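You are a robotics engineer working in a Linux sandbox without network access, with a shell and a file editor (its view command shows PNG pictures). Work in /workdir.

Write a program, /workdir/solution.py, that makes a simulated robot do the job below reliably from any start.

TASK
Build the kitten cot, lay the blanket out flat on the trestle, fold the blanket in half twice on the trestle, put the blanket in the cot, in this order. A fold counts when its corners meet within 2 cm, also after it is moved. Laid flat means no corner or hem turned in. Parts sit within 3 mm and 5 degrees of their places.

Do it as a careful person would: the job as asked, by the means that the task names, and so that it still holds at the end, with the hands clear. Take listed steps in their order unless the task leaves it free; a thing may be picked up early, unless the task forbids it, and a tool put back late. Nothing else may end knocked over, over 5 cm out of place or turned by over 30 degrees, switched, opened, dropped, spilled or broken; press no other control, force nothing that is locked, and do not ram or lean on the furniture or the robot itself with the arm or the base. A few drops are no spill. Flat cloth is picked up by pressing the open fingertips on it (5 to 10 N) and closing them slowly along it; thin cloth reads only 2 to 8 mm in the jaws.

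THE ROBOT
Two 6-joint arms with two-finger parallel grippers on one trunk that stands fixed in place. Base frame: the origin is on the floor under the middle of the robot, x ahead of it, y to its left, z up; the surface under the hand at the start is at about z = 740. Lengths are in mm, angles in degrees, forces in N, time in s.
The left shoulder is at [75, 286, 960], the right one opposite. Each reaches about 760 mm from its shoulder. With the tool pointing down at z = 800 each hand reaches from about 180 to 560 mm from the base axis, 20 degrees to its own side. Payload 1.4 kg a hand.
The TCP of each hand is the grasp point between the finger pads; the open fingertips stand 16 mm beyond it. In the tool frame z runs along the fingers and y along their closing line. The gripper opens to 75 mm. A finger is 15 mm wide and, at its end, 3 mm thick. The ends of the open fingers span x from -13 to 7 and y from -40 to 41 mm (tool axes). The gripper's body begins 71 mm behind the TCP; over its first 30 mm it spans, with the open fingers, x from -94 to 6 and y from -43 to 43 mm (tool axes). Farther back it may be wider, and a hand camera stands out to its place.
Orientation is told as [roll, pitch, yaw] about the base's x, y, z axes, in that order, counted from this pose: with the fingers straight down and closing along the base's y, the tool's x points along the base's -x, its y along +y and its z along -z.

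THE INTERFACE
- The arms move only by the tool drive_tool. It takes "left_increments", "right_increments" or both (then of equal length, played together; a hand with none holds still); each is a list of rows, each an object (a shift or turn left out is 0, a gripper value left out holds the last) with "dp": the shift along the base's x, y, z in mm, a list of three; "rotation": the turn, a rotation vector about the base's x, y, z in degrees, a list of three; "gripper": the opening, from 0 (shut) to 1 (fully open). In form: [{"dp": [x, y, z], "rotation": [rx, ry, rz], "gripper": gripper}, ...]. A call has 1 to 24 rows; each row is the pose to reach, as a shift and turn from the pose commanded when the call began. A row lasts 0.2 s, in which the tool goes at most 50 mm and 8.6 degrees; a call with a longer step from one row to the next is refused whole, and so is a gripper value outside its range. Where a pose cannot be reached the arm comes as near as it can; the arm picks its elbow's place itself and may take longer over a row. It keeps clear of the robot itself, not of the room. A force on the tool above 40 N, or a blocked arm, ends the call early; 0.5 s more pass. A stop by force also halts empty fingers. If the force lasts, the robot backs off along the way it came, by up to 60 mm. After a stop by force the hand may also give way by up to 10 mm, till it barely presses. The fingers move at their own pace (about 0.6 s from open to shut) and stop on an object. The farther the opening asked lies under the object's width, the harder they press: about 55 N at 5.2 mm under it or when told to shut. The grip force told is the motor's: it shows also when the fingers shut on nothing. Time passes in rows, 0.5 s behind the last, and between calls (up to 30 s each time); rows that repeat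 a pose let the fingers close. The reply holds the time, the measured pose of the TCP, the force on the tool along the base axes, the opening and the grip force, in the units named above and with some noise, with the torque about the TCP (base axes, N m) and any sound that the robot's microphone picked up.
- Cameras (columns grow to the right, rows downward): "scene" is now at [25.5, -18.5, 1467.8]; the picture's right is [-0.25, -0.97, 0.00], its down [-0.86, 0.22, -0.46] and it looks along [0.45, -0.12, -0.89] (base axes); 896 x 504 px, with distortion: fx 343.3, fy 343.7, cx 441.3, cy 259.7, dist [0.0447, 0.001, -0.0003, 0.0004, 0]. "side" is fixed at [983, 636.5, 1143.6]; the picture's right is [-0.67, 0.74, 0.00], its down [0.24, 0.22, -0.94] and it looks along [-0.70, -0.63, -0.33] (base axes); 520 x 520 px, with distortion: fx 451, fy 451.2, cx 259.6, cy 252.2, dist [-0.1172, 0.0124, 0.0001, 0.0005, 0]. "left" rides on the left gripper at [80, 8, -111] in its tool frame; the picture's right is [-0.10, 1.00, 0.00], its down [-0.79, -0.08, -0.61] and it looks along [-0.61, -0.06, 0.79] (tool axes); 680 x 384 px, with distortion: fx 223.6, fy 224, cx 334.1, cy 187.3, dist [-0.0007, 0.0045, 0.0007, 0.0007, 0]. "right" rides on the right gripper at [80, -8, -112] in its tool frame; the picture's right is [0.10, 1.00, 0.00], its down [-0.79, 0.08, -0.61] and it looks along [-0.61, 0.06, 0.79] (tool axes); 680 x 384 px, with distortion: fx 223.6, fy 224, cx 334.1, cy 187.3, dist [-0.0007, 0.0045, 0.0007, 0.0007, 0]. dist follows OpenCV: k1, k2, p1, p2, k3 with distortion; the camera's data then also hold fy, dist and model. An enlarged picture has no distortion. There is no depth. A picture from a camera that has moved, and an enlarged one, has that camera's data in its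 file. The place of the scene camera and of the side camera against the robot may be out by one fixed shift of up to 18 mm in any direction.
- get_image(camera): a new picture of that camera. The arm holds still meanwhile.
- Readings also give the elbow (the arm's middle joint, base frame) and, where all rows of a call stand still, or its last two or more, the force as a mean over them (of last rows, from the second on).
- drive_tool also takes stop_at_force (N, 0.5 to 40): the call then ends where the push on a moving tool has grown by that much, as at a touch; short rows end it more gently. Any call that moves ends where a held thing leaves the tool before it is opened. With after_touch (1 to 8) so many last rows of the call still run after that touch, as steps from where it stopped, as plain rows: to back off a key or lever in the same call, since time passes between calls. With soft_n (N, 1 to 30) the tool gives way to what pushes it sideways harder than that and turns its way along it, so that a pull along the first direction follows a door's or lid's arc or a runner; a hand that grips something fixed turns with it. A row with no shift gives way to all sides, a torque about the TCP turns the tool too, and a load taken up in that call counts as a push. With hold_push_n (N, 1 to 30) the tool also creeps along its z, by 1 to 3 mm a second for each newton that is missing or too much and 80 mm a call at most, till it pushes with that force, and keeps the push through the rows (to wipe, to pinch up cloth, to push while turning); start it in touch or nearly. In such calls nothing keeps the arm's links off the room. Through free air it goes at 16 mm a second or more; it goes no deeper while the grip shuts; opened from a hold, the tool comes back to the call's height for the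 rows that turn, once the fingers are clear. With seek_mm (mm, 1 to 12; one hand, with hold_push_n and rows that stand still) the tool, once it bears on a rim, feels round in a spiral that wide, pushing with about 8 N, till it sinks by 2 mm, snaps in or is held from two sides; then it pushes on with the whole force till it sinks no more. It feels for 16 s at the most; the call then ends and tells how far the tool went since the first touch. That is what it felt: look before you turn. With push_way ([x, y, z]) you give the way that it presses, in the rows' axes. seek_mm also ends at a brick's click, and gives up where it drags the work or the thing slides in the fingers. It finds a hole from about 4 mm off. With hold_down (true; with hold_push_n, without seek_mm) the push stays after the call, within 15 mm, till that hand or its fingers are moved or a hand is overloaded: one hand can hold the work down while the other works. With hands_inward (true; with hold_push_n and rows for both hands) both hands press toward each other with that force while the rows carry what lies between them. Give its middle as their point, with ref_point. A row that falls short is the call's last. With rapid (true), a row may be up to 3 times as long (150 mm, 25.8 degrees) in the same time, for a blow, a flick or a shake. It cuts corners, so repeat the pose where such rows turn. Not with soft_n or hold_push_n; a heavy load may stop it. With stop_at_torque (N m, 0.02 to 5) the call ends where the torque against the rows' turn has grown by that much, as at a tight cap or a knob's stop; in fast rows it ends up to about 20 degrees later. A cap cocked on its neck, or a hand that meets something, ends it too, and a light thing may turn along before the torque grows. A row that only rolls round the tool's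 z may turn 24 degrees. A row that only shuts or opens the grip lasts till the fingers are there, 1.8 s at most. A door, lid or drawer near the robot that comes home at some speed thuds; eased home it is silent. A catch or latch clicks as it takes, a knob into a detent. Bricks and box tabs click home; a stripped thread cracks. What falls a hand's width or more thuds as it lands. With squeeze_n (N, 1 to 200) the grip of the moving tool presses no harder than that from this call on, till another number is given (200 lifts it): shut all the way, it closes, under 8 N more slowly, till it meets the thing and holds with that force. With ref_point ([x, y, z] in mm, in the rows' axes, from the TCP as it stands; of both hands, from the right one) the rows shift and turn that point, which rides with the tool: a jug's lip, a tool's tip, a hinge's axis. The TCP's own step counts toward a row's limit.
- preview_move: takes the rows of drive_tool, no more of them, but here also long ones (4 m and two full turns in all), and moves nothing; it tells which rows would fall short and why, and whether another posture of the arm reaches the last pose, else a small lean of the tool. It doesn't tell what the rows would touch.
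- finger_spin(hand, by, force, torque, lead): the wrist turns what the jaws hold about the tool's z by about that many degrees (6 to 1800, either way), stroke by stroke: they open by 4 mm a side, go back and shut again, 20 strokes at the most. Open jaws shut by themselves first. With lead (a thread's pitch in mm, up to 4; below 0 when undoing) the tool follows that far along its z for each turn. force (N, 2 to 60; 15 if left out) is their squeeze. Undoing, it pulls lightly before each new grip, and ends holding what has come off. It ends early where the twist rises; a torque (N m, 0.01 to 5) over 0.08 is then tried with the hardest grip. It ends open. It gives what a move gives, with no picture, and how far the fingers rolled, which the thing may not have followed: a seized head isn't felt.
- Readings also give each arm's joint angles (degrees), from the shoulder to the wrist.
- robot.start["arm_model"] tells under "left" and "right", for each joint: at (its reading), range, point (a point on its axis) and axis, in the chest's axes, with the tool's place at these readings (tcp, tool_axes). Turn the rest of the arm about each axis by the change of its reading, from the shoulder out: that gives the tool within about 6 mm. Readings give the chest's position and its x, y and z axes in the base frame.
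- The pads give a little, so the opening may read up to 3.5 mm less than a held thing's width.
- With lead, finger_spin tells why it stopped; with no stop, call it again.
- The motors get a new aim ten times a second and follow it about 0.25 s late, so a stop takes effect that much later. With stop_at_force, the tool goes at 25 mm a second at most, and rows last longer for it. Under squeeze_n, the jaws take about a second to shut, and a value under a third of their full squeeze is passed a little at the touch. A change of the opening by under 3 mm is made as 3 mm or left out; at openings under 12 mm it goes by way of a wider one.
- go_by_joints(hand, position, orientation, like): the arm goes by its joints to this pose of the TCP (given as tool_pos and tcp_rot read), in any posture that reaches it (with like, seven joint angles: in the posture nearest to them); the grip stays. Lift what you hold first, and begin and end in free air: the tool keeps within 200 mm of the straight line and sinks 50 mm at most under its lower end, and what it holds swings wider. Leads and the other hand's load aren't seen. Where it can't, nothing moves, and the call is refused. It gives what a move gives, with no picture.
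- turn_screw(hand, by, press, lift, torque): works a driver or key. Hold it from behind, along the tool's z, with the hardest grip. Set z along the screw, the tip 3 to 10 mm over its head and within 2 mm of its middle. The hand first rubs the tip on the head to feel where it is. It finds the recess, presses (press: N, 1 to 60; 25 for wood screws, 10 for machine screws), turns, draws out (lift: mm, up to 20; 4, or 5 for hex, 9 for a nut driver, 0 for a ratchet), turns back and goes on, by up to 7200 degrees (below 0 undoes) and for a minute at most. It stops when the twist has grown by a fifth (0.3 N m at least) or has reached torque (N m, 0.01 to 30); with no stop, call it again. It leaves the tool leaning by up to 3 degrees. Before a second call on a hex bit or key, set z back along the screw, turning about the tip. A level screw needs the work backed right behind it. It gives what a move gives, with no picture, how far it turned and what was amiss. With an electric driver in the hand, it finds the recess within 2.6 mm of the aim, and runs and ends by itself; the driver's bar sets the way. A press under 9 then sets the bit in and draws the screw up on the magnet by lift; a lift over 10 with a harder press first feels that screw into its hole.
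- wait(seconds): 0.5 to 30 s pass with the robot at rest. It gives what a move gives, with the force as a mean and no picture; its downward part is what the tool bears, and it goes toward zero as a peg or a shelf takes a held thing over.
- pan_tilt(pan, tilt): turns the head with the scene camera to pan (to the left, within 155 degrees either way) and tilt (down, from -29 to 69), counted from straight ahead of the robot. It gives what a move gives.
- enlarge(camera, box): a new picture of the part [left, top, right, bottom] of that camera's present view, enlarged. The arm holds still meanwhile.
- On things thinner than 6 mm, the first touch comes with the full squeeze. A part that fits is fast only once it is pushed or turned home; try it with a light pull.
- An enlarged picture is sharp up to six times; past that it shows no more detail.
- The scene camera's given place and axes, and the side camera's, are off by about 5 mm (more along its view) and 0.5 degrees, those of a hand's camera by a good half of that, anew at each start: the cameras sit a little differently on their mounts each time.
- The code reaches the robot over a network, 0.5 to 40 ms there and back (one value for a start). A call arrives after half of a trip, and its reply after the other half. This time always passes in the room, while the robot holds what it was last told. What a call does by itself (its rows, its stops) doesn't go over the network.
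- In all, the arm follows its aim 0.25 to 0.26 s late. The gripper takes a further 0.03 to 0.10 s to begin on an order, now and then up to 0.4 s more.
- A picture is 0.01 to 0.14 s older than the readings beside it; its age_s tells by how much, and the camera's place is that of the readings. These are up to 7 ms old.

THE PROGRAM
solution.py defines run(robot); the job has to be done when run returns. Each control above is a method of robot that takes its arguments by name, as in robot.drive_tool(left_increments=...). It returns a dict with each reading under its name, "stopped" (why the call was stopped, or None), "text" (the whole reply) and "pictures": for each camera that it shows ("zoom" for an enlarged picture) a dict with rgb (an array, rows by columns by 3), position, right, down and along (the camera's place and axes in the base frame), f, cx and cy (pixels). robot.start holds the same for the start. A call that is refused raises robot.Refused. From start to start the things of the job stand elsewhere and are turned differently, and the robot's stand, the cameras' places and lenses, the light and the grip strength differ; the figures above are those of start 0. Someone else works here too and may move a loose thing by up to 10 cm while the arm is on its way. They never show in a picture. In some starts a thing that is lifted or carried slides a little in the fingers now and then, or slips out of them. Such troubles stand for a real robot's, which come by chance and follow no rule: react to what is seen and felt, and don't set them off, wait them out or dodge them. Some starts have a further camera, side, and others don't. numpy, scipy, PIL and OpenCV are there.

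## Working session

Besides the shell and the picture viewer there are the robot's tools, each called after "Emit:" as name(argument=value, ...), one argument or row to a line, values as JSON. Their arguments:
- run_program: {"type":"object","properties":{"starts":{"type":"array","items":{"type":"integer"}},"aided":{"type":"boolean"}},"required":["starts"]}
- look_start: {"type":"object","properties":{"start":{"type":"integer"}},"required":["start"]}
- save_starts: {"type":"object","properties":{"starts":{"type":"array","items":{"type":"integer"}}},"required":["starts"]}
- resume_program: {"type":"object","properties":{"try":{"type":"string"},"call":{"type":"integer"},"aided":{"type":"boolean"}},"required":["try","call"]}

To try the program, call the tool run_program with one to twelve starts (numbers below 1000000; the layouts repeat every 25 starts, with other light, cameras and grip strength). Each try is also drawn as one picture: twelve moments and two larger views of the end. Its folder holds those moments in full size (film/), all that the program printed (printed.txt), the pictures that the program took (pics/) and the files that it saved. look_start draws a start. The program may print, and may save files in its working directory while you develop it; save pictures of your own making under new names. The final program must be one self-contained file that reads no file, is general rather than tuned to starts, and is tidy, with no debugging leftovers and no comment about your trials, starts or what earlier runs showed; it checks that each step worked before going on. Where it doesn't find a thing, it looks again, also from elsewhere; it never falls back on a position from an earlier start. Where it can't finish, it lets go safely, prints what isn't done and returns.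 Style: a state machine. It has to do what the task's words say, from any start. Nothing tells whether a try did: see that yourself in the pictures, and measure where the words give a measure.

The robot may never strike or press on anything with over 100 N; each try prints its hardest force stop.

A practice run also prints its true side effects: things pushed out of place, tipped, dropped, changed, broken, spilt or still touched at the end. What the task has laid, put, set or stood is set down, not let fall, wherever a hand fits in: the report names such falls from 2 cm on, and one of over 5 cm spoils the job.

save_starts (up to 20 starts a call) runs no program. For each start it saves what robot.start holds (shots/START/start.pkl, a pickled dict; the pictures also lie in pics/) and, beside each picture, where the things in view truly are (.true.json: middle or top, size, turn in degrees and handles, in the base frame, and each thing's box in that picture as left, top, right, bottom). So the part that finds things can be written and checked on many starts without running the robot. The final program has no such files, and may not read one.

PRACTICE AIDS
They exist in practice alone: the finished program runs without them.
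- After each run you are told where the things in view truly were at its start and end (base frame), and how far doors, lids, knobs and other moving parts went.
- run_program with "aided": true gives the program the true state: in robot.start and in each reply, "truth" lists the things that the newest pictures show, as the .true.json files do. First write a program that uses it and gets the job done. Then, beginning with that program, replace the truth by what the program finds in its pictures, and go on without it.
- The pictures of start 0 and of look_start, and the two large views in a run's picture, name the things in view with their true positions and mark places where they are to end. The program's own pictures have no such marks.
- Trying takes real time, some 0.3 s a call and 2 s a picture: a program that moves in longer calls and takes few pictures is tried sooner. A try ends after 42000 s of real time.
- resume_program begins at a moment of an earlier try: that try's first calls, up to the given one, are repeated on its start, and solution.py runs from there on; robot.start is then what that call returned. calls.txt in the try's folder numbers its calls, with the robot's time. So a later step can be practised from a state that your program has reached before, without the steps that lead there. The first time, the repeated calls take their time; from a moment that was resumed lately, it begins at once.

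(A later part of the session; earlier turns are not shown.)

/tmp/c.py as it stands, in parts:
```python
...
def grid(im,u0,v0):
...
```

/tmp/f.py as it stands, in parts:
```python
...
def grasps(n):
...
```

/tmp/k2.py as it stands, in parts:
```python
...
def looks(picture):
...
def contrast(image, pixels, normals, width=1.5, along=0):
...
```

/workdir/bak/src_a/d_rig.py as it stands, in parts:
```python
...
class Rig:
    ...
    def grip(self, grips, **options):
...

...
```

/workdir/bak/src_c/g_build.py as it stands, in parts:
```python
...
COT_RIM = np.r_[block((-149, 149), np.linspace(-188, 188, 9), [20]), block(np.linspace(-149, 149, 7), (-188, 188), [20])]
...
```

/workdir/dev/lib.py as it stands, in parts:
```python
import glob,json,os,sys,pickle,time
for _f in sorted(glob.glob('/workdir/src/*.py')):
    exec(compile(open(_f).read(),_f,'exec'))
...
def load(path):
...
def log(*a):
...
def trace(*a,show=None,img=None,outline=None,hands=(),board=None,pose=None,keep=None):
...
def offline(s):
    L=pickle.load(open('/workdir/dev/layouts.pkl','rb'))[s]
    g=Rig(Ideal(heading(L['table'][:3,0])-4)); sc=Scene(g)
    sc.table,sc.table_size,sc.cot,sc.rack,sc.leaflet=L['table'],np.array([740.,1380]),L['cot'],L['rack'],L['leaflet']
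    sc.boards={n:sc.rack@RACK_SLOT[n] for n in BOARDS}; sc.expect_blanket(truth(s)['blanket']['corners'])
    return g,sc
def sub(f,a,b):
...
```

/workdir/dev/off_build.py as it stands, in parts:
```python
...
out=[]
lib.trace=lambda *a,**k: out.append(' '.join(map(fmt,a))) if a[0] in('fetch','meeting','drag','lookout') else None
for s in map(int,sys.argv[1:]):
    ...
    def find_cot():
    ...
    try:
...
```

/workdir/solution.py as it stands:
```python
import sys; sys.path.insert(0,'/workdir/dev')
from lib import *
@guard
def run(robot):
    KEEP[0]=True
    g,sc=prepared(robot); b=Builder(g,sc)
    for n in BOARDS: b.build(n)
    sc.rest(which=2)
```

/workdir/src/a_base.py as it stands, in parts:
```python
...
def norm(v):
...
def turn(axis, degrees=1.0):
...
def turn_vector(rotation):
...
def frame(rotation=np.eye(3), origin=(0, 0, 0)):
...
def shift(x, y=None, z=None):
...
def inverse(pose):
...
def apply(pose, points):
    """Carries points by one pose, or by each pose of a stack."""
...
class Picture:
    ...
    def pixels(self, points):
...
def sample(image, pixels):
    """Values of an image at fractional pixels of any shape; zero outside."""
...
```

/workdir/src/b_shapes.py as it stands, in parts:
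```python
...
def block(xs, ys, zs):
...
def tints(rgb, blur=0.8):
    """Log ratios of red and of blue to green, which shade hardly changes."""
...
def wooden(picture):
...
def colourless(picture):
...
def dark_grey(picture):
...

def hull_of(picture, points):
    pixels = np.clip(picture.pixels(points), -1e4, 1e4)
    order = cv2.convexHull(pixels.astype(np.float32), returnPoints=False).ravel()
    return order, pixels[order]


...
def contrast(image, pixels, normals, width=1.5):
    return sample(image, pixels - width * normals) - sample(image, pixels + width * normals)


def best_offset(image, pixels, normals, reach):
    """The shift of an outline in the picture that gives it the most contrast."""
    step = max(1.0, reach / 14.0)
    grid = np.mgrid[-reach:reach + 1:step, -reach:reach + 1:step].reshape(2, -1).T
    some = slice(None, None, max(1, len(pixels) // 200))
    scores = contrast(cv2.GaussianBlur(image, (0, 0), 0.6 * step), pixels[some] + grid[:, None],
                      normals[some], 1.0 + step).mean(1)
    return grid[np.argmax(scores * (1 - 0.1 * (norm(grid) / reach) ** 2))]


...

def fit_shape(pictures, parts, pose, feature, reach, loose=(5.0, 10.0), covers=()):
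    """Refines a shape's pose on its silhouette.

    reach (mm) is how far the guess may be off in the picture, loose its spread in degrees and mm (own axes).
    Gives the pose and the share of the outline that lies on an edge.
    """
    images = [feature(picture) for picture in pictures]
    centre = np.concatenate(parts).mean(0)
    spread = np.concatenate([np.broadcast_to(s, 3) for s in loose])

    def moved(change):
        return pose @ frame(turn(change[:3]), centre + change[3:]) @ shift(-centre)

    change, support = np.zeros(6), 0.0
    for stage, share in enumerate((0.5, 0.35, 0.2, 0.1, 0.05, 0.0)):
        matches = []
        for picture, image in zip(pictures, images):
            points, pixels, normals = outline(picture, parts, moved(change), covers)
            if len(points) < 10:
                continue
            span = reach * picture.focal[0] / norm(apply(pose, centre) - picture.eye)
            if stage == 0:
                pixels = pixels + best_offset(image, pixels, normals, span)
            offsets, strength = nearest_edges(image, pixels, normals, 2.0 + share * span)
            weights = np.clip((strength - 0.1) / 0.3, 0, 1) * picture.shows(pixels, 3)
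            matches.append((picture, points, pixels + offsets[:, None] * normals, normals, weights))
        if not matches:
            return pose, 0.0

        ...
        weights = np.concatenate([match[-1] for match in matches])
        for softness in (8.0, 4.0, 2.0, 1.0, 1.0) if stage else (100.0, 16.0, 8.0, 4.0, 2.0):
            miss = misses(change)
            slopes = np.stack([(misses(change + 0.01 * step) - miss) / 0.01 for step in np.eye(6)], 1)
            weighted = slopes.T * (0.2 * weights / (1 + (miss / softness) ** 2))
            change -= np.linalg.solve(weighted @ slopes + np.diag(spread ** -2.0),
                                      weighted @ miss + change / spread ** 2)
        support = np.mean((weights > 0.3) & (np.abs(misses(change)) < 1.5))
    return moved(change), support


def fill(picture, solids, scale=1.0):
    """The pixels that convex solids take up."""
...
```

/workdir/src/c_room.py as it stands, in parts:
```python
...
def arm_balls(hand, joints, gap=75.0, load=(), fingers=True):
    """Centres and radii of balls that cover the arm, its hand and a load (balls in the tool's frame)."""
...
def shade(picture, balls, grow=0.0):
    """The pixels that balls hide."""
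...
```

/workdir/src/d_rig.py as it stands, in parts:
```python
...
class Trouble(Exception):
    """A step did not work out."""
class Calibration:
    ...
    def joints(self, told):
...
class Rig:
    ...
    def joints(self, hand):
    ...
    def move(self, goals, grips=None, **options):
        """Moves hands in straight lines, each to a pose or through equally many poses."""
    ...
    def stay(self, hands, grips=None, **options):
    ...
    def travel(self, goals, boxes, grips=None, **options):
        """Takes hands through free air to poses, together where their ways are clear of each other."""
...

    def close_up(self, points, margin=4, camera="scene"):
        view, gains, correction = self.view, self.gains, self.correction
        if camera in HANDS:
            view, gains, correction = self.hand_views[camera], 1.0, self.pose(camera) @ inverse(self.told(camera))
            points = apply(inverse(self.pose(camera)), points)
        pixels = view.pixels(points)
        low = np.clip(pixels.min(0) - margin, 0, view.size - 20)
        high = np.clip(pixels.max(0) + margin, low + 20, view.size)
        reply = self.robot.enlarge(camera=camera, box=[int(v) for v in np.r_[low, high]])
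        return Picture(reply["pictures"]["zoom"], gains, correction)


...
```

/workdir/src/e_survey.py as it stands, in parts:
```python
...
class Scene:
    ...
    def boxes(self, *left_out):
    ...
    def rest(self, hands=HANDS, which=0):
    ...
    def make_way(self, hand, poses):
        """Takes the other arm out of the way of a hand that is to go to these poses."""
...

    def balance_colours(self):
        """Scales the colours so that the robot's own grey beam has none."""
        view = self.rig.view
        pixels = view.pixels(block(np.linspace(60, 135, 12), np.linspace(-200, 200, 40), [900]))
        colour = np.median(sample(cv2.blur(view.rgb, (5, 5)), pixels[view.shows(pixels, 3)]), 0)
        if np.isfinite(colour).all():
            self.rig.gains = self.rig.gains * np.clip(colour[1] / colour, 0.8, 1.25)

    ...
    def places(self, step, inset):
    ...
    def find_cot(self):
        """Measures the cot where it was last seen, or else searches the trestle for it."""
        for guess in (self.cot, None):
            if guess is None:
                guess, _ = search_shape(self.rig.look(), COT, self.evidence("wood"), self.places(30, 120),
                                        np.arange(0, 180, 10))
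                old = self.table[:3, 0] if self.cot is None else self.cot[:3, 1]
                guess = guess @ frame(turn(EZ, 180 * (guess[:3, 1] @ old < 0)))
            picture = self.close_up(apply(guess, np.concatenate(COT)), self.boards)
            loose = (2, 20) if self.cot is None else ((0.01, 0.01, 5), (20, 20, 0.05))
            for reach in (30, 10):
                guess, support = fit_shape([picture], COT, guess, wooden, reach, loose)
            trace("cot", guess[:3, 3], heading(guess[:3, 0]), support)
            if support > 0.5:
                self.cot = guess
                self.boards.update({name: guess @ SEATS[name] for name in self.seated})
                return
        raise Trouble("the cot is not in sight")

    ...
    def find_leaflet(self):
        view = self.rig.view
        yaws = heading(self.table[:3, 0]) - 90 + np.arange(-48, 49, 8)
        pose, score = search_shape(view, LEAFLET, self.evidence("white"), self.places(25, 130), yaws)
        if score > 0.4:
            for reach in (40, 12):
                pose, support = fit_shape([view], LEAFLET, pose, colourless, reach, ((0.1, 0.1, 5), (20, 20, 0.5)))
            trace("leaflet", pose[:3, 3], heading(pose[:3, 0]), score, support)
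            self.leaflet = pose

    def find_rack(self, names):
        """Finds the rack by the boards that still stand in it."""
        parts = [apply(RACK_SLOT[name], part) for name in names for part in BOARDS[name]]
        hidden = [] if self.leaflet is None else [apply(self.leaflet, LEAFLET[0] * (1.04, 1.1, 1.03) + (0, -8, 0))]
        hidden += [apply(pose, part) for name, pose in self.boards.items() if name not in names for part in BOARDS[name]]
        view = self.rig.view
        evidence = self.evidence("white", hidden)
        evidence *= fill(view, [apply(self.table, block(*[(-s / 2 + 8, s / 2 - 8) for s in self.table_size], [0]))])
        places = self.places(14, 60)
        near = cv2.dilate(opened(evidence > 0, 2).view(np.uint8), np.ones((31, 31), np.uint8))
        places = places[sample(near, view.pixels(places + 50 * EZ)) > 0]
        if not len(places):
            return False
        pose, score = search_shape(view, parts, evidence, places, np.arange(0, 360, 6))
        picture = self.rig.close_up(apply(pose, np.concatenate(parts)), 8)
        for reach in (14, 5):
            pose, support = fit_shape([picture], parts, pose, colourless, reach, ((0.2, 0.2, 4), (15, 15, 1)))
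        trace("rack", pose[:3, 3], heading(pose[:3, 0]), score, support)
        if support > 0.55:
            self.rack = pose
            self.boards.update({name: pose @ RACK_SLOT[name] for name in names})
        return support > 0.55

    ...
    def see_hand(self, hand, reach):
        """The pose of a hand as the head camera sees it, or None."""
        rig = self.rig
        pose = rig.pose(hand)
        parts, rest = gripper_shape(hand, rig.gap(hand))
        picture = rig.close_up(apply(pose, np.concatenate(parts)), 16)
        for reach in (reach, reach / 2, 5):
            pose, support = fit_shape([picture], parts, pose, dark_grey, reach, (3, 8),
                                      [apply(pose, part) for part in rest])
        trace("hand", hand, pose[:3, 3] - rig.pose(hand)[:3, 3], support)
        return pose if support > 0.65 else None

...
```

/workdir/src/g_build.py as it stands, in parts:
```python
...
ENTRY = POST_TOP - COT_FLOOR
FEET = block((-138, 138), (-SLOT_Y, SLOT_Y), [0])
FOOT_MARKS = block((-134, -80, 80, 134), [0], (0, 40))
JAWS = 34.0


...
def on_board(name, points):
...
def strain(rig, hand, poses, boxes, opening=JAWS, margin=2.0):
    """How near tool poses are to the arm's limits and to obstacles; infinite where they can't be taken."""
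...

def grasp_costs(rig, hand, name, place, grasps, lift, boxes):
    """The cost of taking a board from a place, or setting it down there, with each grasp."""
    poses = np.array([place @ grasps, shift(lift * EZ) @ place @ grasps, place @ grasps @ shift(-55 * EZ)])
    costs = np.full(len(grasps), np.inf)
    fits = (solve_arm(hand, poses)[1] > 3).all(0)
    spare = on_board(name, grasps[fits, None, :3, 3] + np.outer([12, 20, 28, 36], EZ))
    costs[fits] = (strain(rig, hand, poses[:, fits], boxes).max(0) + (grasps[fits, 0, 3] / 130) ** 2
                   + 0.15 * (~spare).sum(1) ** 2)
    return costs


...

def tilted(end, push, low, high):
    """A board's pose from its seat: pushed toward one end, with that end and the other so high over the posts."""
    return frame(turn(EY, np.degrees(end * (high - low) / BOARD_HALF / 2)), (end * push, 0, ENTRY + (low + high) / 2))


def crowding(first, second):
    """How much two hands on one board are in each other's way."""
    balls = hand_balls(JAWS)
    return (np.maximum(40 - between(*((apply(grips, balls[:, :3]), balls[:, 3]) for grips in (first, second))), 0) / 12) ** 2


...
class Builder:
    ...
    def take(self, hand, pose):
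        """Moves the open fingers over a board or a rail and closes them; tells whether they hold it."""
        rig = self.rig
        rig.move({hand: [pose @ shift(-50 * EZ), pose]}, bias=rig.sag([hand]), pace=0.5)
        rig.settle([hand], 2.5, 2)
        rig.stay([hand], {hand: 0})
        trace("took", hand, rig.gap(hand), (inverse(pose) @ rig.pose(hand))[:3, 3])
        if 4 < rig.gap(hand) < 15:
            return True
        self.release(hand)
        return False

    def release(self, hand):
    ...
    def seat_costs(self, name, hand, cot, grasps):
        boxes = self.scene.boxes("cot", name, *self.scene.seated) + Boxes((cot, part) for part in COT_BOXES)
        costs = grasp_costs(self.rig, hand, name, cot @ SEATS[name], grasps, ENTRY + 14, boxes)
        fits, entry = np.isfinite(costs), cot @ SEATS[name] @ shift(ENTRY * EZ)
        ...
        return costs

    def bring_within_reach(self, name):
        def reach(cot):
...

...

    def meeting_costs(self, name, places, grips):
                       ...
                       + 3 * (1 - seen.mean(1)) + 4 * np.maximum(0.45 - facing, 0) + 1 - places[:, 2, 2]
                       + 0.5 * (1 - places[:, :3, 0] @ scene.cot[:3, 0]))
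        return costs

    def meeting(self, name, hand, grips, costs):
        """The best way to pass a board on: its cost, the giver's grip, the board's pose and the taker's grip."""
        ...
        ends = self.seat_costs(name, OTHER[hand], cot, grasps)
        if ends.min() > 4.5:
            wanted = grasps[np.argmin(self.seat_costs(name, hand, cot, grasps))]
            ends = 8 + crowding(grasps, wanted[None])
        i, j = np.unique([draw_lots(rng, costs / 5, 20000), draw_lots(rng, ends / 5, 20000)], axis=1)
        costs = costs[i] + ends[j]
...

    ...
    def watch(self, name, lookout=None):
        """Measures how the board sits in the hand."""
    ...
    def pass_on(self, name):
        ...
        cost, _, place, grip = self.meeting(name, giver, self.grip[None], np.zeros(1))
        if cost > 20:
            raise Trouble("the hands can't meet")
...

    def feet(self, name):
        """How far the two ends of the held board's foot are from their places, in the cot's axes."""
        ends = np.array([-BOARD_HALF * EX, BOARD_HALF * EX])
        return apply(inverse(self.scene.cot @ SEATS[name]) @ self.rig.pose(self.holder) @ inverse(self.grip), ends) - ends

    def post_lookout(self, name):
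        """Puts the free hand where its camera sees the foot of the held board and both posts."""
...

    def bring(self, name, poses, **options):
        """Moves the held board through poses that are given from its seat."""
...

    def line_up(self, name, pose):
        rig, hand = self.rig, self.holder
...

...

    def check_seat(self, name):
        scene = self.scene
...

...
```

```bash
cd /workdir && cat > /tmp/p.py <<'EOF'
import sys; sys.path.insert(0,'/workdir/dev')
from lib import *
def cut(f,a,b,new):
    f='/workdir/src/'+[x for x in os.listdir('/workdir/src') if x.startswith(f)][0]; s=open(f).read(); i=s.index(a); j=s.index(b,i) if b else len(s); open(f,'w').write(s[:i]+new+s[j:])
sub('b','def hull_of(','''def looks(picture):
    """Tints and brightness together, for a grey thing before any background."""
    red, blue = tints(picture.rgb)
    return np.dstack([red, 0.7 * blue, 0.6 * np.log(cv2.GaussianBlur(picture.rgb[..., 1], (0, 0), 0.8) + 20)])


def hull_of(''')
sub('b','''    return sample(image, pixels - width * normals) - sample(image, pixels + width * normals)
''','''    """The step in an image from outside an outline to inside; for looks, any step that has grey inside."""
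    inside = sample(image, pixels - width * normals)
    step = inside - sample(image, pixels + width * normals)
    if image.ndim == 2:
        return step
    size = norm(ndimage.uniform_filter1d(step, 5, axis=0))
    return size / (size + 0.05) * np.clip(1.6 - norm(inside[..., :2] - (0.02, -0.04)) / 0.2, 0, 1) - 0.15
''')
sub('b','''    scores = contrast(cv2.GaussianBlur(image, (0, 0), 0.6 * step), pixels[some] + grid[:, None],
                      normals[some], 1.0 + step).mean(1)
''','''    scores = contrast(cv2.GaussianBlur(image, (0, 0), 0.6 * step), pixels[some, None] + grid,
                      normals[some, None], 1.0 + step).mean(0)
''')
cut('b','def fit_shape','    spread = np.conc','''def fit_shape(views, pose, reaches, loose, covers=()):
    """Refines a shape's pose on its outline in views of (picture, image, parts).

    reaches (mm) say how far off it may be in each round, loose its spread in degrees and mm (own axes).
    Gives the pose and the share of the outline that lies on an edge.
    """
    centre = np.concatenate(views[0][2]).mean(0)
''')
sub('b','for picture, image in zip(pictures, images):','for picture, image, parts in views:')
sub('b','span = reach * picture','span = reaches[0] * picture')
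sub('b','    return moved(change), support\n','    return fit_shape(views, moved(change), reaches[1:], loose, covers) if reaches[1:] else (moved(change), support)\n')
cut('e','    def close_up(self','    def balance_colours','''    def close_up(self, subject, points, camera="scene"):
        """A close-up of the cot or of a board, in which the robot and the other boards count as hidden."""
        rig = self.rig
        picture = rig.close_up(points, 8, camera)
        solids = [apply(pose, part * (1.02, 1.6, 1.03)) for name, pose in self.boards.items() if name != subject
                  for part in BOARDS[name]]
        for hand in HANDS:
            if subject == "cot" and len(rig.load[hand]):
                solids.append(apply(rig.pose(hand), rig.load[hand][:, None, :3] + block(*[(-8, 8)] * 3)).reshape(-1, 3))
            picture.hidden |= shade(picture, arm_balls(hand, rig.joints(hand), rig.gap(hand)), 3 if hand == camera else 9)
        picture.hidden |= fill(picture, solids + ([] if camera in HANDS else [BEAM + 3 * EX]))
        return picture

    def view_from(self, hand, name, pose):
        """Views of a board over the cot by a hand's camera, whose place is taken from the cot."""
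        solids = [apply(pose, part) for part in BOARDS[name]]
        picture = self.close_up(name, np.concatenate([apply(self.cot, COT_RIM), *solids]), hand)
        seen, support = fit_shape([(picture, wooden(picture), COT)], self.cot, (25, 8), (1, 6), solids)
        trace("view", support, (inverse(self.cot) @ seen)[:3, 3], turn_vector((inverse(self.cot) @ seen)[:3, :3]))
        if support < 0.5:
            return []
        picture.pose = self.cot @ inverse(seen) @ picture.pose
        face = [part[part[:, 1] * apply(inverse(pose), picture.eye)[1] > 0] for part in BOARDS[name]]
        return [(picture, looks(picture), parts) for parts in (face, BOARDS[name])]

    def see_board(self, name, guess, loose, lookout=None):
        """The pose of a board near a guess, or None; a second view may come from the lookout hand."""
        picture = self.close_up(name, apply(guess, np.concatenate(BOARDS[name])))
        picture.hidden |= fill(picture, [apply(pose, solid) for pose, solid in ((self.rack, RACK), (self.leaflet, LEAFLET[0]))
                                         if pose is not None])
        views = [(picture, colourless(picture), BOARDS[name])] + (self.view_from(lookout, name, guess) if lookout else [])
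        sides = [apply(self.cot, part) for part in COT_BOXES[1:]]
        for picture, _, _ in views:
            picture.hidden |= fill(picture, [side for side in sides if apply(inverse(guess), side)[:, 2].max() > 0
                                             and guess[2, 3] < TABLE_Z + POST_TOP + 25])
        pose, support = fit_shape(views, guess, (24, 6), loose)
        trace("board", name, support, (inverse(guess) @ pose)[:3, 3], turn_vector((inverse(guess) @ pose)[:3, :3]), board=name, pose=inverse(self.cot) @ pose, show=(picture, BOARDS[name], pose))
        return pose if support > (0.7 if len(views) > 1 else 0.55) else None

''')
cut('e','            picture = self.close_up(apply(guess, np.concatenate(COT))','            trace("cot"','''            picture = self.close_up("cot", apply(guess, np.concatenate(COT)))
            guess, support = fit_shape([(picture, wooden(picture), COT)], guess, (30, 10),
                                       (2, 20) if self.cot is None else STANDING)
''')
cut('e','            for reach in (40, 12):','            trace("leaflet"','''            pose, support = fit_shape([(view, colourless(view), LEAFLET)], pose, (40, 12), STANDING)
''')
cut('e','        for reach in (14, 5):','        trace("rack"','''        pose, support = fit_shape([(picture, colourless(picture), parts)], pose, (14, 5), ((0.2, 0.2, 4), (15, 15, 1)))
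''')
cut('e','        for reach in (reach, reach / 2, 5):','        trace("hand"','''        pose, support = fit_shape([(picture, dark_grey(picture), parts)], pose, (reach,), (3, 8),
                                  [apply(pose, part) for part in rest])
        pose, support = fit_shape([(picture, dark_grey(picture), parts)], pose, (reach / 2, 5), (3, 8),
                                  [apply(pose, part) for part in rest])
''')
sub('e','RESTS = ','STANDING = ((0.01, 0.01, 5), (20, 20, 0.05))\nRESTS = ')
s=open('/workdir/src/g_build.py').read()
s=s.replace('shift(-55 * EZ)','STAND_OFF').replace('JAWS = 34.0\n','JAWS, STAND_OFF = 34.0, shift(-70 * EZ)\n')
open('/workdir/src/g_build.py','w').write(s)
sub('g','''        rig.move({hand: [pose @ shift(-50 * EZ), pose]}, bias=rig.sag([hand]), pace=0.5)
''','''        rig.move({hand: pose @ STAND_OFF}, bias=rig.sag([hand]), rows=2, more=True)
        rig.move({hand: pose}, pace=0.5)
''')
sub('g','''    spare = on_board(name, grasps[fits, None, :3, 3] + np.outer([12, 20, 28, 36], EZ))
    costs[fits] = (strain(rig, hand, poses[:, fits], boxes).max(0) + (grasps[fits, 0, 3] / 130) ** 2
                   + 0.15 * (~spare).sum(1) ** 2)
''','''    costs[fits] = strain(rig, hand, poses[:, fits], boxes).max(0) + insecurity(name, grasps[fits])
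''')
sub('g','def grasp_costs(','''def insecurity(name, grasps, ups=EZ):
    """How far off centre grasps are, and how little a board may slide down in them."""
    spare = on_board(name, grasps[:, None, :3, 3] + np.c_[[12, 20, 28, 36]] * np.reshape(ups, (-1, 1, 3)))
    return (grasps[:, 0, 3] / 110) ** 2 + 0.15 * (~spare).sum(1) ** 2


def grasp_costs(''')
cut('g','def tilted(','def crowding','''def tilted(end, push, low, high, sway=(0, 0)):
    """A board's pose from its seat: pushed toward one end; that end and the other so high over the posts and so far aside."""
    slopes = np.degrees(end * np.array([0, high - low, sway[0] - sway[1]]) / BOARD_HALF / 2)
    return frame(turn(slopes), (end * push, np.mean(sway), ENTRY + (low + high) / 2))


''')
cut('g','        costs = grasp_costs(self.rig, hand, name, cot @','    def bring_within','''        return grasp_costs(self.rig, hand, name, cot @ SEATS[name], grasps, ENTRY + 14, boxes)

''')
sub('g','''                       + 0.5 * (1 - places[:, :3, 0] @ scene.cot[:3, 0]))''','''                       + 0.5 * (1 - places[:, :3, 0] @ scene.cot[:3, 0])
                       + 0.5 * sum(insecurity(name, grip[fits], places[:, 2, :3]) for grip in grips.values()))''')
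cut('g','        if ends.min() > 4.5:','        i, j = np.unique','''        if ends.min() > max(4.5, self.seat_costs(name, hand, cot, grasps).min()):
            wanted = self.meeting(name, OTHER[hand], grasps, 3 * insecurity(name, grasps))[1]
            ends = 8 + (norm(apply(grasps, HAND_MARKS) - apply(wanted, HAND_MARKS)).max(1) / 30) ** 2
''')
sub('g','if cost > 20:','if cost > 25:')
cut('g','    def line_up(','    def check_seat','''    def line_up(self, name, end, push, low, high):
        """Brings the board to a pose over the slots as exactly as the soft joints allow."""
        rig, hand, pose = self.rig, self.holder, tilted(end, push, low, high)
        self.bring(name, pose, pace=0.3)
        self.watch(name, OTHER[hand])
        for _ in range(4):
            self.bring(name, pose, bias=rig.sag([hand], 0.7))
            trace("feet", self.feet(name).ravel())
            if (np.abs(self.feet(name) + FOOT_ENDS - apply(pose, FOOT_ENDS)) < (2.5, 1.7, 4)).all():
                break

    def slide_in(self, name):
        """Sets first one end of the board into its slot, then the other, and lowers it; tells whether it is down."""
        rig, hand, aim = self.rig, self.holder, 0.0
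        wiggle = np.c_[np.linspace(0, 1, 12), 4.5 * np.sin(np.arange(1, 13) * np.pi / 2)]
        for attempt in range(14):
            if attempt > 1:
                self.scene.find_cot()
            self.watch(name, OTHER[hand])
            feet = self.feet(name)
            inside = feet[:, 2] < ENTRY - 10
            trace("state", feet.ravel(), board=name)
            if (np.abs(feet[inside, :2]) > (11, 6)).any():
                self.bring(name, tilted(1, 0, 20, 20), pace=0.3)
            elif feet[:, 2].max() < 8:
                return True
            elif inside.all():
                for height in (feet[:, 2].min() - 12, 4, -2, -4):
                    if self.feet(name)[:, 2].max() > 4:
                        self.bring(name, shift(max(height, -4) * EZ), pace=0.15, bias=rig.sag([hand], 0.5))
            elif inside.any():
                end = 1 if inside[1] else -1
                self.line_up(name, end, 1, -24, 8)
                self.bring(name, [tilted(end, 4, -26, 4 - 32 * share, (0, sway)) for share, sway in wiggle], rows=14)
            else:
                end = 1 if self.grip[0, 3] > 20 else -1
                aim = np.clip(aim - 0.7 * feet[(end + 1) // 2, 1], -4, 4) * (attempt > 0)
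                self.line_up(name, end, -4, 8, 40)
                self.bring(name, [tilted(end, 4 * share - 4, 4 - 28 * share, 36 - 26 * share, (aim + sway, aim + sway))
                                  for share, sway in wiggle], rows=14)
        return False

    def insert(self, name):
        rig, scene, hand = self.rig, self.scene, self.holder
        scene.make_way(hand, [scene.cot @ SEATS[name] @ self.grip])
        rig.travel({hand: scene.cot @ SEATS[name] @ tilted(1, 0, 40, 40) @ self.grip}, scene.boxes())
        scene.find_cot()
        rig.stay([hand], bias=rig.sag([hand]), more=True)
        self.post_lookout(name)
        if not self.slide_in(name):
            raise Trouble("the %s does not go into the posts" % name)
        scene.rest([OTHER[hand]], 2)
        self.release(hand)
        self.holder, scene.boards[name] = None, scene.cot @ SEATS[name]

''')
cut('g','        ends = np.array([-BOARD_HALF * EX','    def post_lookout','''        pose = inverse(self.scene.cot @ SEATS[name]) @ self.rig.pose(self.holder) @ inverse(self.grip)
        return apply(pose, FOOT_ENDS) - FOOT_ENDS

''')
sub('g','FOOT_MARKS = ','FOOT_ENDS = block((-BOARD_HALF, BOARD_HALF), [0], [0])\nFOOT_MARKS = ')
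open('/workdir/dev/lib.py','a').write('''def cut(f,a,b,new):
    f='/workdir/src/'+[x for x in os.listdir('/workdir/src') if x.startswith(f)][0]; s=open(f).read(); i=s.index(a); j=s.index(b,i) if b else len(s); open(f,'w').write(s[:i]+new+s[j:])
''')
EOF
python3 /tmp/p.py; sed -i "s/'meeting','drag','lookout')/'meeting','drag')/" dev/off_build.py; (python3 dev/off_build.py $(seq 0 12) & python3 dev/off_build.py $(seq 13 24); wait) | sed 's/board//g; s/  / /g'
```

```text
13 142 13.6 drag right 1.63 | fetch head left 5.10 | meeting 3.29 | fetch foot left 6.47 | meeting 4.44 
0 149 21.5 drag right 0.87 | fetch head left 5.32 | meeting 4.02 | drag right 0.48 | fetch foot left 6.51 | meeting 4.00 
14 146 13.9 drag right 0.97 | fetch head left 4.78 | meeting 3.46 | fetch foot left 6.77 | meeting 4.42 
15 152 12.6 drag right 1.14 | fetch head left 5.94 | meeting 3.63 | fetch foot left 4.75 | meeting 2.32 
1 137 21.1 drag right 0.97 | fetch head right 1.41 | fetch foot left 4.66 | meeting 2.18 
16 127 14.2 drag right 1.23 | fetch head left 5.70 | fetch foot left 6.71 | meeting 4.21 
2 121 14.4 drag right 1.14 | fetch head left 4.35 | meeting 2.78 | fetch foot right 3.56 
3 150 14.2 fetch head left 10.92 | meeting 9.60 | meeting 1.80 | fetch foot left 6.26 | meeting 3.25 
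17 142 17.1 drag right 1.63 | fetch head left 5.48 | meeting 3.81 | fetch foot left 5.29 | meeting 3.02 
18 143 13.4 drag right 0.97 | fetch head left 7.70 | meeting 4.03 | fetch foot left 4.79 | meeting 2.45 
4 140 14.4 drag right 0.97 | fetch head left 6.51 | meeting 4.41 | fetch foot left 5.16 | meeting 3.16 
19 154 11.6 drag right 0.65 | fetch head left 4.40 | meeting 2.77 | fetch foot left 6.87 | meeting 4.53 
5 125 21.1 drag right 1.63 | fetch head left 4.90 | meeting 3.53 | fetch foot right 5.63 
20 122 16.2 drag right 1.14 | fetch head left 4.53 | meeting 2.75 | fetch foot right 5.82 
6 170 24.5 drag right 0.75 | fetch head left 10.84 | meeting 9.24 | meeting 1.90 | fetch foot left 6.04 | meeting 3.85 
21 120 22.4 drag right 0.70 | fetch head right 0.62 | fetch foot right 1.18 
22 141 13.6 drag right 1.63 | fetch head left 5.67 | meeting 3.64 | fetch foot left 5.70 | meeting 3.52 
7 162 17.9 drag right 0.70 | fetch head left 4.86 | meeting 2.62 | fetch foot left 6.66 | meeting 4.61 
23 120 11.0 fetch head left 5.21 | meeting 3.74 | fetch foot right 4.96 
8 97 15.7 drag right 0.75 | fetch head left 5.53 | fetch foot left 2.71 
24 145 18.0 fetch head left 5.90 | meeting 3.93 | drag right 0.28 | fetch foot left 6.84 | meeting 4.59 
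9 157 15.6 drag right 0.70 | fetch head left 4.23 | meeting 2.24 | fetch foot left 6.22 | meeting 3.92 
10 153 19.4 drag right 0.87 | fetch head left 5.31 | meeting 3.20 | drag right 0.48 | fetch foot left 4.88 | meeting 2.74 
11 110 18.2 drag right 1.14 | fetch head right 2.57 | fetch foot right 4.15 
12 121 13.3 drag right 1.14 | fetch head left 4.82 | meeting 2.98 | fetch foot right 1.18 
```

```bash
cd /workdir && sed -i '/KEEP/d' solution.py && cat > dev/bl.sh <<'EOF'
#!/bin/sh
# build summary per start
for d in /workdir/runs/$1_*; do echo -n "${d##*start}: "; awk '/\] drag/{printf "D "} /\] fetch/{printf "| F%s ", substr($6,1,1)} /\] meeting/{printf "M "} /\] state/{printf "s"} /\] seat/{printf " seat %s/%s ", $5,$6} /EXC|#/{printf "%s", substr($0,1,130)} END{print ""}' $d/log.txt; done
EOF
```

```text
(no output)
```

Emit:
run_program(
  starts=[1,3,4,6,8,9,10,11,12,14,15,16],
  aided=true,
)

```text
start 1: the program ran to its end; ended at 275 s after 182 calls; force stops 0; side effects: none; picture: runs/016_start1/film.png
truly, at the start (base frame, mm): headboard middle [470.0, 336.0, 820.0], turned 25.0 degrees; footboard middle [492.0, 290.0, 781.0], turned 25.0 degrees; blanket middle [458.0, -65.0, 763.0], its own corners [[430.0, 16.0, 743.0], [577.0, 16.0, 752.0], [407.0, -172.0, 749.0], [282.0, -104.0, 743.0]], 25% lying open; trestle top [580.0, -50.0, 740.0], turned -90.0 degrees; cot top [435.0, -470.0, 768.0], turned -90.0 degrees; board rack middle [481.0, 313.0, 753.0], turned 25.0 degrees; kitten cot middle [435.0, -470.0, 782.0], turned -90.0 degrees
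truly, at the end (base frame, mm): headboard middle [598.0, -467.0, 843.0], turned -86.0 degrees; footboard middle [255.0, -491.0, 803.0], turned -86.0 degrees; blanket middle [458.0, -65.0, 763.0], its own corners [[430.0, 16.0, 743.0], [577.0, 16.0, 752.0], [407.0, -172.0, 749.0], [282.0, -104.0, 743.0]], 25% lying open; trestle top [580.0, -50.0, 740.0], turned -90.0 degrees; cot top [426.0, -479.0, 768.0], turned -86.0 degrees

start 3: the program ran to its end; ended at 207 s after 154 calls; force stops 0; side effects: none; picture: runs/016_start3/film.png
truly, at the start (base frame, mm): headboard middle [54.0, 610.0, 820.0], turned 55.0 degrees; footboard middle [95.0, 582.0, 781.0], turned 55.0 degrees; blanket middle [456.0, 299.0, 764.0], its own corners [[376.0, 302.0, 744.0], [440.0, 431.0, 755.0], [455.0, 276.0, 803.0], [408.0, 129.0, 743.0]], 23% lying open; trestle top [481.0, 410.0, 740.0], turned -45.0 degrees; cot top [675.0, 11.0, 768.0], turned -45.0 degrees; board rack middle [75.0, 596.0, 753.0], turned 55.0 degrees
truly, at the end (base frame, mm): headboard middle [794.0, 136.0, 843.0], turned -44.0 degrees; footboard middle [552.0, -109.0, 803.0], turned -44.0 degrees; blanket middle [456.0, 299.0, 764.0], its own corners [[376.0, 302.0, 744.0], [440.0, 431.0, 755.0], [455.0, 276.0, 803.0], [408.0, 129.0, 743.0]], 23% lying open; trestle top [481.0, 410.0, 740.0], turned -45.0 degrees; cot top [673.0, 13.0, 768.0], turned -44.0 degrees; board rack middle [77.0, 594.0, 753.0], turned 56.0 degrees

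start 4: the program ran to its end; ended at 129 s after 72 calls; force stops 0; side effects: kb head is still touched; picture: runs/016_start4/film.png
truly, at the start (base frame, mm): headboard middle [493.0, 247.0, 820.0], turned -26.0 degrees; footboard middle [471.0, 202.0, 781.0], turned -26.0 degrees; blanket middle [419.0, -7.0, 761.0], its own corners [[394.0, 79.0, 743.0], [541.0, 69.0, 753.0], [489.0, -196.0, 743.0], [244.0, -32.0, 743.0]], 30% lying open; trestle top [580.0, -50.0, 740.0], turned -90.0 degrees; cot top [435.0, -470.0, 768.0], turned -90.0 degrees; board rack middle [482.0, 224.0, 753.0], turned -26.0 degrees; kitten cot middle [435.0, -470.0, 782.0], turned -90.0 degrees
truly, at the end (base frame, mm): headboard middle [406.0, 283.0, 1067.0], turned 38.0 degrees; footboard middle [470.0, 200.0, 781.0], turned -26.0 degrees; blanket middle [419.0, -7.0, 761.0], its own corners [[394.0, 79.0, 743.0], [541.0, 69.0, 753.0], [489.0, -196.0, 743.0], [244.0, -32.0, 743.0]], 30% lying open; trestle top [580.0, -50.0, 740.0], turned -90.0 degrees; cot top [403.0, -508.0, 768.0], turned -84.0 degrees; board rack middle [481.0, 222.0, 753.0], turned -26.0 degrees

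start 6: the program ran to its end; ended at 44 s after 22 calls; force stops 0; side effects: none; picture: runs/016_start6/film.png
truly, at the start (base frame, mm): headboard middle [177.0, 576.0, 820.0], turned 63.0 degrees; footboard middle [221.0, 554.0, 781.0], turned 63.0 degrees; blanket middle [398.0, 297.0, 765.0], its own corners [[327.0, 335.0, 743.0], [440.0, 432.0, 743.0], [369.0, 291.0, 801.0], [271.0, 157.0, 743.0]], 22% lying open; trestle top [516.0, 375.0, 740.0], turned -45.0 degrees; cot top [711.0, -25.0, 768.0], turned -45.0 degrees; board rack middle [199.0, 565.0, 753.0], turned 63.0 degrees
truly, at the end (base frame, mm): headboard middle [39.0, 549.0, 815.0], turned 59.0 degrees; footboard middle [221.0, 554.0, 781.0], turned 63.0 degrees; blanket middle [398.0, 297.0, 765.0], its own corners [[327.0, 335.0, 743.0], [440.0, 432.0, 743.0], [369.0, 291.0, 801.0], [271.0, 157.0, 743.0]], 22% lying open; trestle top [516.0, 375.0, 740.0], turned -45.0 degrees; cot top [677.0, -17.0, 768.0], turned -47.0 degrees; board rack middle [199.0, 565.0, 753.0], turned 63.0 degrees

start 8: the program ran to its end; ended at 198 s after 137 calls; force stops 0; side effects: none; picture: runs/016_start8/film.png
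truly, at the start (base frame, mm): headboard middle [212.0, 636.0, 820.0], turned 16.0 degrees; footboard middle [226.0, 588.0, 781.0], turned 16.0 degrees; blanket middle [431.0, 316.0, 764.0], its own corners [[363.0, 369.0, 744.0], [430.0, 450.0, 755.0], [425.0, 296.0, 790.0], [357.0, 157.0, 743.0]], 23% lying open; trestle top [516.0, 375.0, 740.0], turned -45.0 degrees; cot top [711.0, -25.0, 768.0], turned -45.0 degrees; board rack middle [219.0, 612.0, 753.0], turned 16.0 degrees
truly, at the end (base frame, mm): headboard middle [797.0, 98.0, 843.0], turned -44.0 degrees; footboard middle [556.0, -147.0, 803.0], turned -44.0 degrees; blanket middle [431.0, 316.0, 764.0], its own corners [[363.0, 369.0, 744.0], [430.0, 450.0, 755.0], [425.0, 296.0, 790.0], [357.0, 157.0, 743.0]], 23% lying open; trestle top [516.0, 375.0, 740.0], turned -45.0 degrees; cot top [677.0, -25.0, 768.0], turned -44.0 degrees; board rack middle [221.0, 605.0, 753.0], turned 16.0 degrees

start 9: the program ran to its end; ended at 262 s after 183 calls; force stops 0; side effects: none; picture: runs/016_start9/film.png
truly, at the start (base frame, mm): headboard middle [361.0, 245.0, 820.0], turned 12.0 degrees; footboard middle [371.0, 196.0, 781.0], turned 12.0 degrees; blanket middle [426.0, -223.0, 765.0], its own corners [[401.0, -138.0, 743.0], [542.0, -142.0, 745.0], [389.0, -215.0, 781.0], [243.0, -272.0, 744.0]], 22% lying open; trestle top [580.0, -150.0, 740.0], turned -90.0 degrees; cot top [435.0, -570.0, 768.0], turned -90.0 degrees; board rack middle [366.0, 221.0, 753.0], turned 12.0 degrees; kitten cot middle [435.0, -570.0, 782.0], turned -90.0 degrees
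truly, at the end (base frame, mm): headboard middle [591.0, -544.0, 843.0], turned -83.0 degrees; footboard middle [250.0, -587.0, 803.0], turned -83.0 degrees; blanket middle [426.0, -223.0, 765.0], its own corners [[401.0, -138.0, 743.0], [542.0, -142.0, 745.0], [389.0, -215.0, 781.0], [243.0, -272.0, 744.0]], 22% lying open; trestle top [580.0, -150.0, 740.0], turned -90.0 degrees; cot top [421.0, -566.0, 768.0], turned -83.0 degrees

start 10: the program ran to its end; ended at 196 s after 120 calls; force stops 1, the hardest at 40 N; side effects: kb frame is still touched; picture: runs/016_start10/film.png
truly, at the start (base frame, mm): headboard middle [463.0, 463.0, 820.0], turned -6.0 degrees; footboard middle [457.0, 413.0, 781.0], turned -6.0 degrees; blanket middle [383.0, -77.0, 764.0], its own corners [[328.0, -23.0, 744.0], [468.0, 27.0, 755.0], [359.0, -96.0, 789.0], [228.0, -168.0, 743.0]], 23% lying open; trestle top [530.0, 0.0, 740.0], turned -90.0 degrees; cot top [385.0, -420.0, 768.0], turned -90.0 degrees; board rack middle [460.0, 438.0, 753.0], turned -6.0 degrees; kitten cot middle [385.0, -420.0, 782.0], turned -90.0 degrees
truly, at the end (base frame, mm): headboard middle [551.0, -420.0, 843.0], turned -88.0 degrees; footboard middle [456.0, 408.0, 781.0], turned -6.0 degrees; blanket middle [383.0, -77.0, 764.0], its own corners [[328.0, -23.0, 744.0], [468.0, 27.0, 755.0], [359.0, -96.0, 789.0], [228.0, -168.0, 743.0]], 23% lying open; trestle top [530.0, 0.0, 740.0], turned -90.0 degrees; cot top [379.0, -425.0, 768.0], turned -88.0 degrees; kitten cot middle [379.0, -425.0, 782.0], turned -88.0 degrees

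start 11: the program ran to its end; ended at 217 s after 144 calls; force stops 0; side effects: none; picture: runs/016_start11/film.png
truly, at the start (base frame, mm): headboard middle [535.0, 256.0, 820.0], turned 7.0 degrees; footboard middle [541.0, 207.0, 781.0], turned 7.0 degrees; blanket middle [450.0, -88.0, 767.0], its own corners [[430.0, -6.0, 743.0], [568.0, -9.0, 749.0], [424.0, -54.0, 805.0], [267.0, -115.0, 743.0]], 20% lying open; trestle top [630.0, -100.0, 740.0], turned -90.0 degrees; cot top [485.0, -520.0, 768.0], turned -90.0 degrees; board rack middle [538.0, 232.0, 753.0], turned 7.0 degrees
truly, at the end (base frame, mm): headboard middle [638.0, -531.0, 843.0], turned -76.0 degrees; footboard middle [304.0, -614.0, 803.0], turned -76.0 degrees; blanket middle [450.0, -88.0, 767.0], its own corners [[430.0, -6.0, 743.0], [568.0, -9.0, 749.0], [424.0, -54.0, 805.0], [267.0, -115.0, 743.0]], 20% lying open; trestle top [630.0, -100.0, 740.0], turned -90.0 degrees; cot top [471.0, -572.0, 768.0], turned -76.0 degrees

start 12: the program ran to its end; ended at 265 s after 207 calls; force stops 0; side effects: none; picture: runs/016_start12/film.png
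truly, at the start (base frame, mm): headboard middle [432.0, 232.0, 820.0], turned 12.0 degrees; footboard middle [443.0, 183.0, 781.0], turned 12.0 degrees; blanket middle [467.0, -175.0, 764.0], its own corners [[423.0, -102.0, 755.0], [554.0, -69.0, 751.0], [430.0, -196.0, 776.0], [301.0, -252.0, 743.0]], 22% lying open; trestle top [630.0, -100.0, 740.0], turned -90.0 degrees; cot top [485.0, -520.0, 768.0], turned -90.0 degrees; board rack middle [437.0, 207.0, 753.0], turned 12.0 degrees; kitten cot middle [485.0, -520.0, 782.0], turned -90.0 degrees
truly, at the end (base frame, mm): headboard middle [642.0, -530.0, 843.0], turned -80.0 degrees; footboard middle [303.0, -588.0, 803.0], turned -80.0 degrees; blanket middle [467.0, -175.0, 764.0], its own corners [[423.0, -102.0, 755.0], [554.0, -69.0, 751.0], [430.0, -196.0, 776.0], [301.0, -252.0, 743.0]], 22% lying open; trestle top [630.0, -100.0, 740.0], turned -90.0 degrees; cot top [472.0, -559.0, 768.0], turned -80.0 degrees

start 14: the program ran to its end; ended at 269 s after 176 calls; force stops 0; side effects: none; picture: runs/016_start14/film.png
truly, at the start (base frame, mm): headboard middle [433.0, 381.0, 820.0], turned 6.0 degrees; footboard middle [438.0, 331.0, 781.0], turned 6.0 degrees; blanket middle [411.0, -113.0, 765.0], its own corners [[376.0, -31.0, 760.0], [502.0, -15.0, 758.0], [389.0, -144.0, 819.0], [246.0, -182.0, 743.0]], 23% lying open; trestle top [580.0, -50.0, 740.0], turned -90.0 degrees; cot top [435.0, -470.0, 768.0], turned -90.0 degrees; board rack middle [435.0, 356.0, 753.0], turned 6.0 degrees; kitten cot middle [435.0, -470.0, 782.0], turned -90.0 degrees
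truly, at the end (base frame, mm): headboard middle [584.0, -480.0, 843.0], turned -89.0 degrees; footboard middle [240.0, -484.0, 803.0], turned -89.0 degrees; blanket middle [411.0, -113.0, 765.0], its own corners [[376.0, -31.0, 760.0], [502.0, -15.0, 758.0], [389.0, -144.0, 819.0], [246.0, -182.0, 743.0]], 23% lying open; trestle top [580.0, -50.0, 740.0], turned -90.0 degrees; cot top [412.0, -481.0, 768.0], turned -89.0 degrees

start 15: the program ran to its end; ended at 227 s after 204 calls; force stops 0; side effects: kb head is still touched; picture: runs/016_start15/film.png
truly, at the start (base frame, mm): headboard middle [535.0, 315.0, 820.0], turned -15.0 degrees; footboard middle [522.0, 266.0, 781.0], turned -15.0 degrees; blanket middle [447.0, -144.0, 764.0], its own corners [[411.0, -68.0, 752.0], [541.0, -49.0, 754.0], [413.0, -164.0, 788.0], [279.0, -216.0, 743.0]], 22% lying open; trestle top [630.0, -100.0, 740.0], turned -90.0 degrees; cot top [485.0, -520.0, 768.0], turned -90.0 degrees; board rack middle [529.0, 290.0, 753.0], turned -15.0 degrees; kitten cot middle [485.0, -520.0, 782.0], turned -90.0 degrees
truly, at the end (base frame, mm): headboard middle [634.0, -523.0, 916.0], turned -78.0 degrees; footboard middle [522.0, 266.0, 781.0], turned -15.0 degrees; blanket middle [447.0, -144.0, 764.0], its own corners [[411.0, -68.0, 752.0], [541.0, -49.0, 754.0], [413.0, -164.0, 788.0], [279.0, -216.0, 743.0]], 22% lying open; trestle top [630.0, -100.0, 740.0], turned -90.0 degrees; cot top [476.0, -567.0, 768.0], turned -78.0 degrees; kitten cot middle [476.0, -567.0, 782.0], turned -78.0 degrees; cot leaflet middle [793.0, -55.0, 873.0], turned -79.0 degrees

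start 16: the program ran to its end; ended at 303 s after 251 calls; force stops 0; side effects: kb foot is still touched; picture: runs/016_start16/film.png
truly, at the start (base frame, mm): headboard middle [420.0, 360.0, 820.0], turned -15.0 degrees; footboard middle [408.0, 312.0, 781.0], turned -15.0 degrees; blanket middle [416.0, 75.0, 765.0], its own corners [[394.0, 155.0, 743.0], [506.0, 173.0, 753.0], [376.0, 68.0, 774.0], [251.0, 5.0, 743.0]], 22% lying open; trestle top [580.0, 50.0, 740.0], turned -90.0 degrees; cot top [435.0, -370.0, 768.0], turned -90.0 degrees; board rack middle [414.0, 336.0, 753.0], turned -15.0 degrees; kitten cot middle [435.0, -370.0, 782.0], turned -90.0 degrees
truly, at the end (base frame, mm): headboard middle [591.0, -386.0, 843.0], turned -73.0 degrees; footboard middle [261.0, -482.0, 831.0], turned -74.0 degrees; blanket middle [416.0, 75.0, 765.0], its own corners [[394.0, 155.0, 743.0], [506.0, 173.0, 753.0], [376.0, 68.0, 774.0], [251.0, 5.0, 743.0]], 22% lying open; trestle top [580.0, 50.0, 740.0], turned -90.0 degrees; cot top [426.0, -435.0, 768.0], turned -73.0 degrees; kitten cot middle [426.0, -435.0, 782.0], turned -73.0 degrees
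```

```bash
cd /workdir && sh dev/bl.sh 016
```

```text
1: D | Fl M ssss seat 1.20/0.39 D | Fl M ssss seat 4.60/0.75 
10: D | Fl M ssss seat 0.77/0.40 D    # 120 drive_tool 196.3 ['stops so far: 1, the hardest at 40 N', 'stopped in row 7 (right hand): the force on the tool passed itEXC Trouble('a move was stopped: stopped in row 7 (right hand): the force on the tool passed its limit at 40 N (the readings are f
11: D | Fr ssss seat 0.98/0.29 | Fr ssss seat 2.39/1.56 
12: D | Fl M sssss seat 1.04/0.31 | Fr sssssssss seat 1.53/0.58 
14: D | Fl M ssss seat 1.14/0.28 D | Fl M ssss seat 3.67/0.91 
15: D | Fl M ssssssssssssssEXC Trouble('the headboard does not go into the posts') [('run', 6), ('build', 378), ('insert', 352)]
16: D | Fl M ssss seat 0.58/0.21 | Fl M ssssssssssssssEXC Trouble('the footboard does not go into the posts') [('run', 6), ('build', 378), ('insert', 352)]
3: | Fl M M sssss seat 0.67/0.26 | Fl M sssss seat 2.16/0.08 
4: D | Fl M    # 65 drive_tool 120.4 ['right hand out of reach, approached as far as the arm can: row 22 (row 22: the arm would meet the otherEXC Trouble('the other hand missed the headboard') [('run', 6), ('build', 377), ('pass_on', 263)]
6: D | Fl M    # 22 drive_tool 44.0 ['stopped in row 6 (left hand): the held thing left the tool; the commanded pose is now the measured one']EXC Trouble('a move was stopped: stopped in row 6 (left hand): the held thing left the tool; the commanded pose is now the measure
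8: D | Fl M M sssss seat 0.84/0.31 | Fl ssss seat 2.81/0.18 
9: D | Fl M ssssss seat 1.19/0.37 | Fl M ssss seat 7.14/0.87 
```

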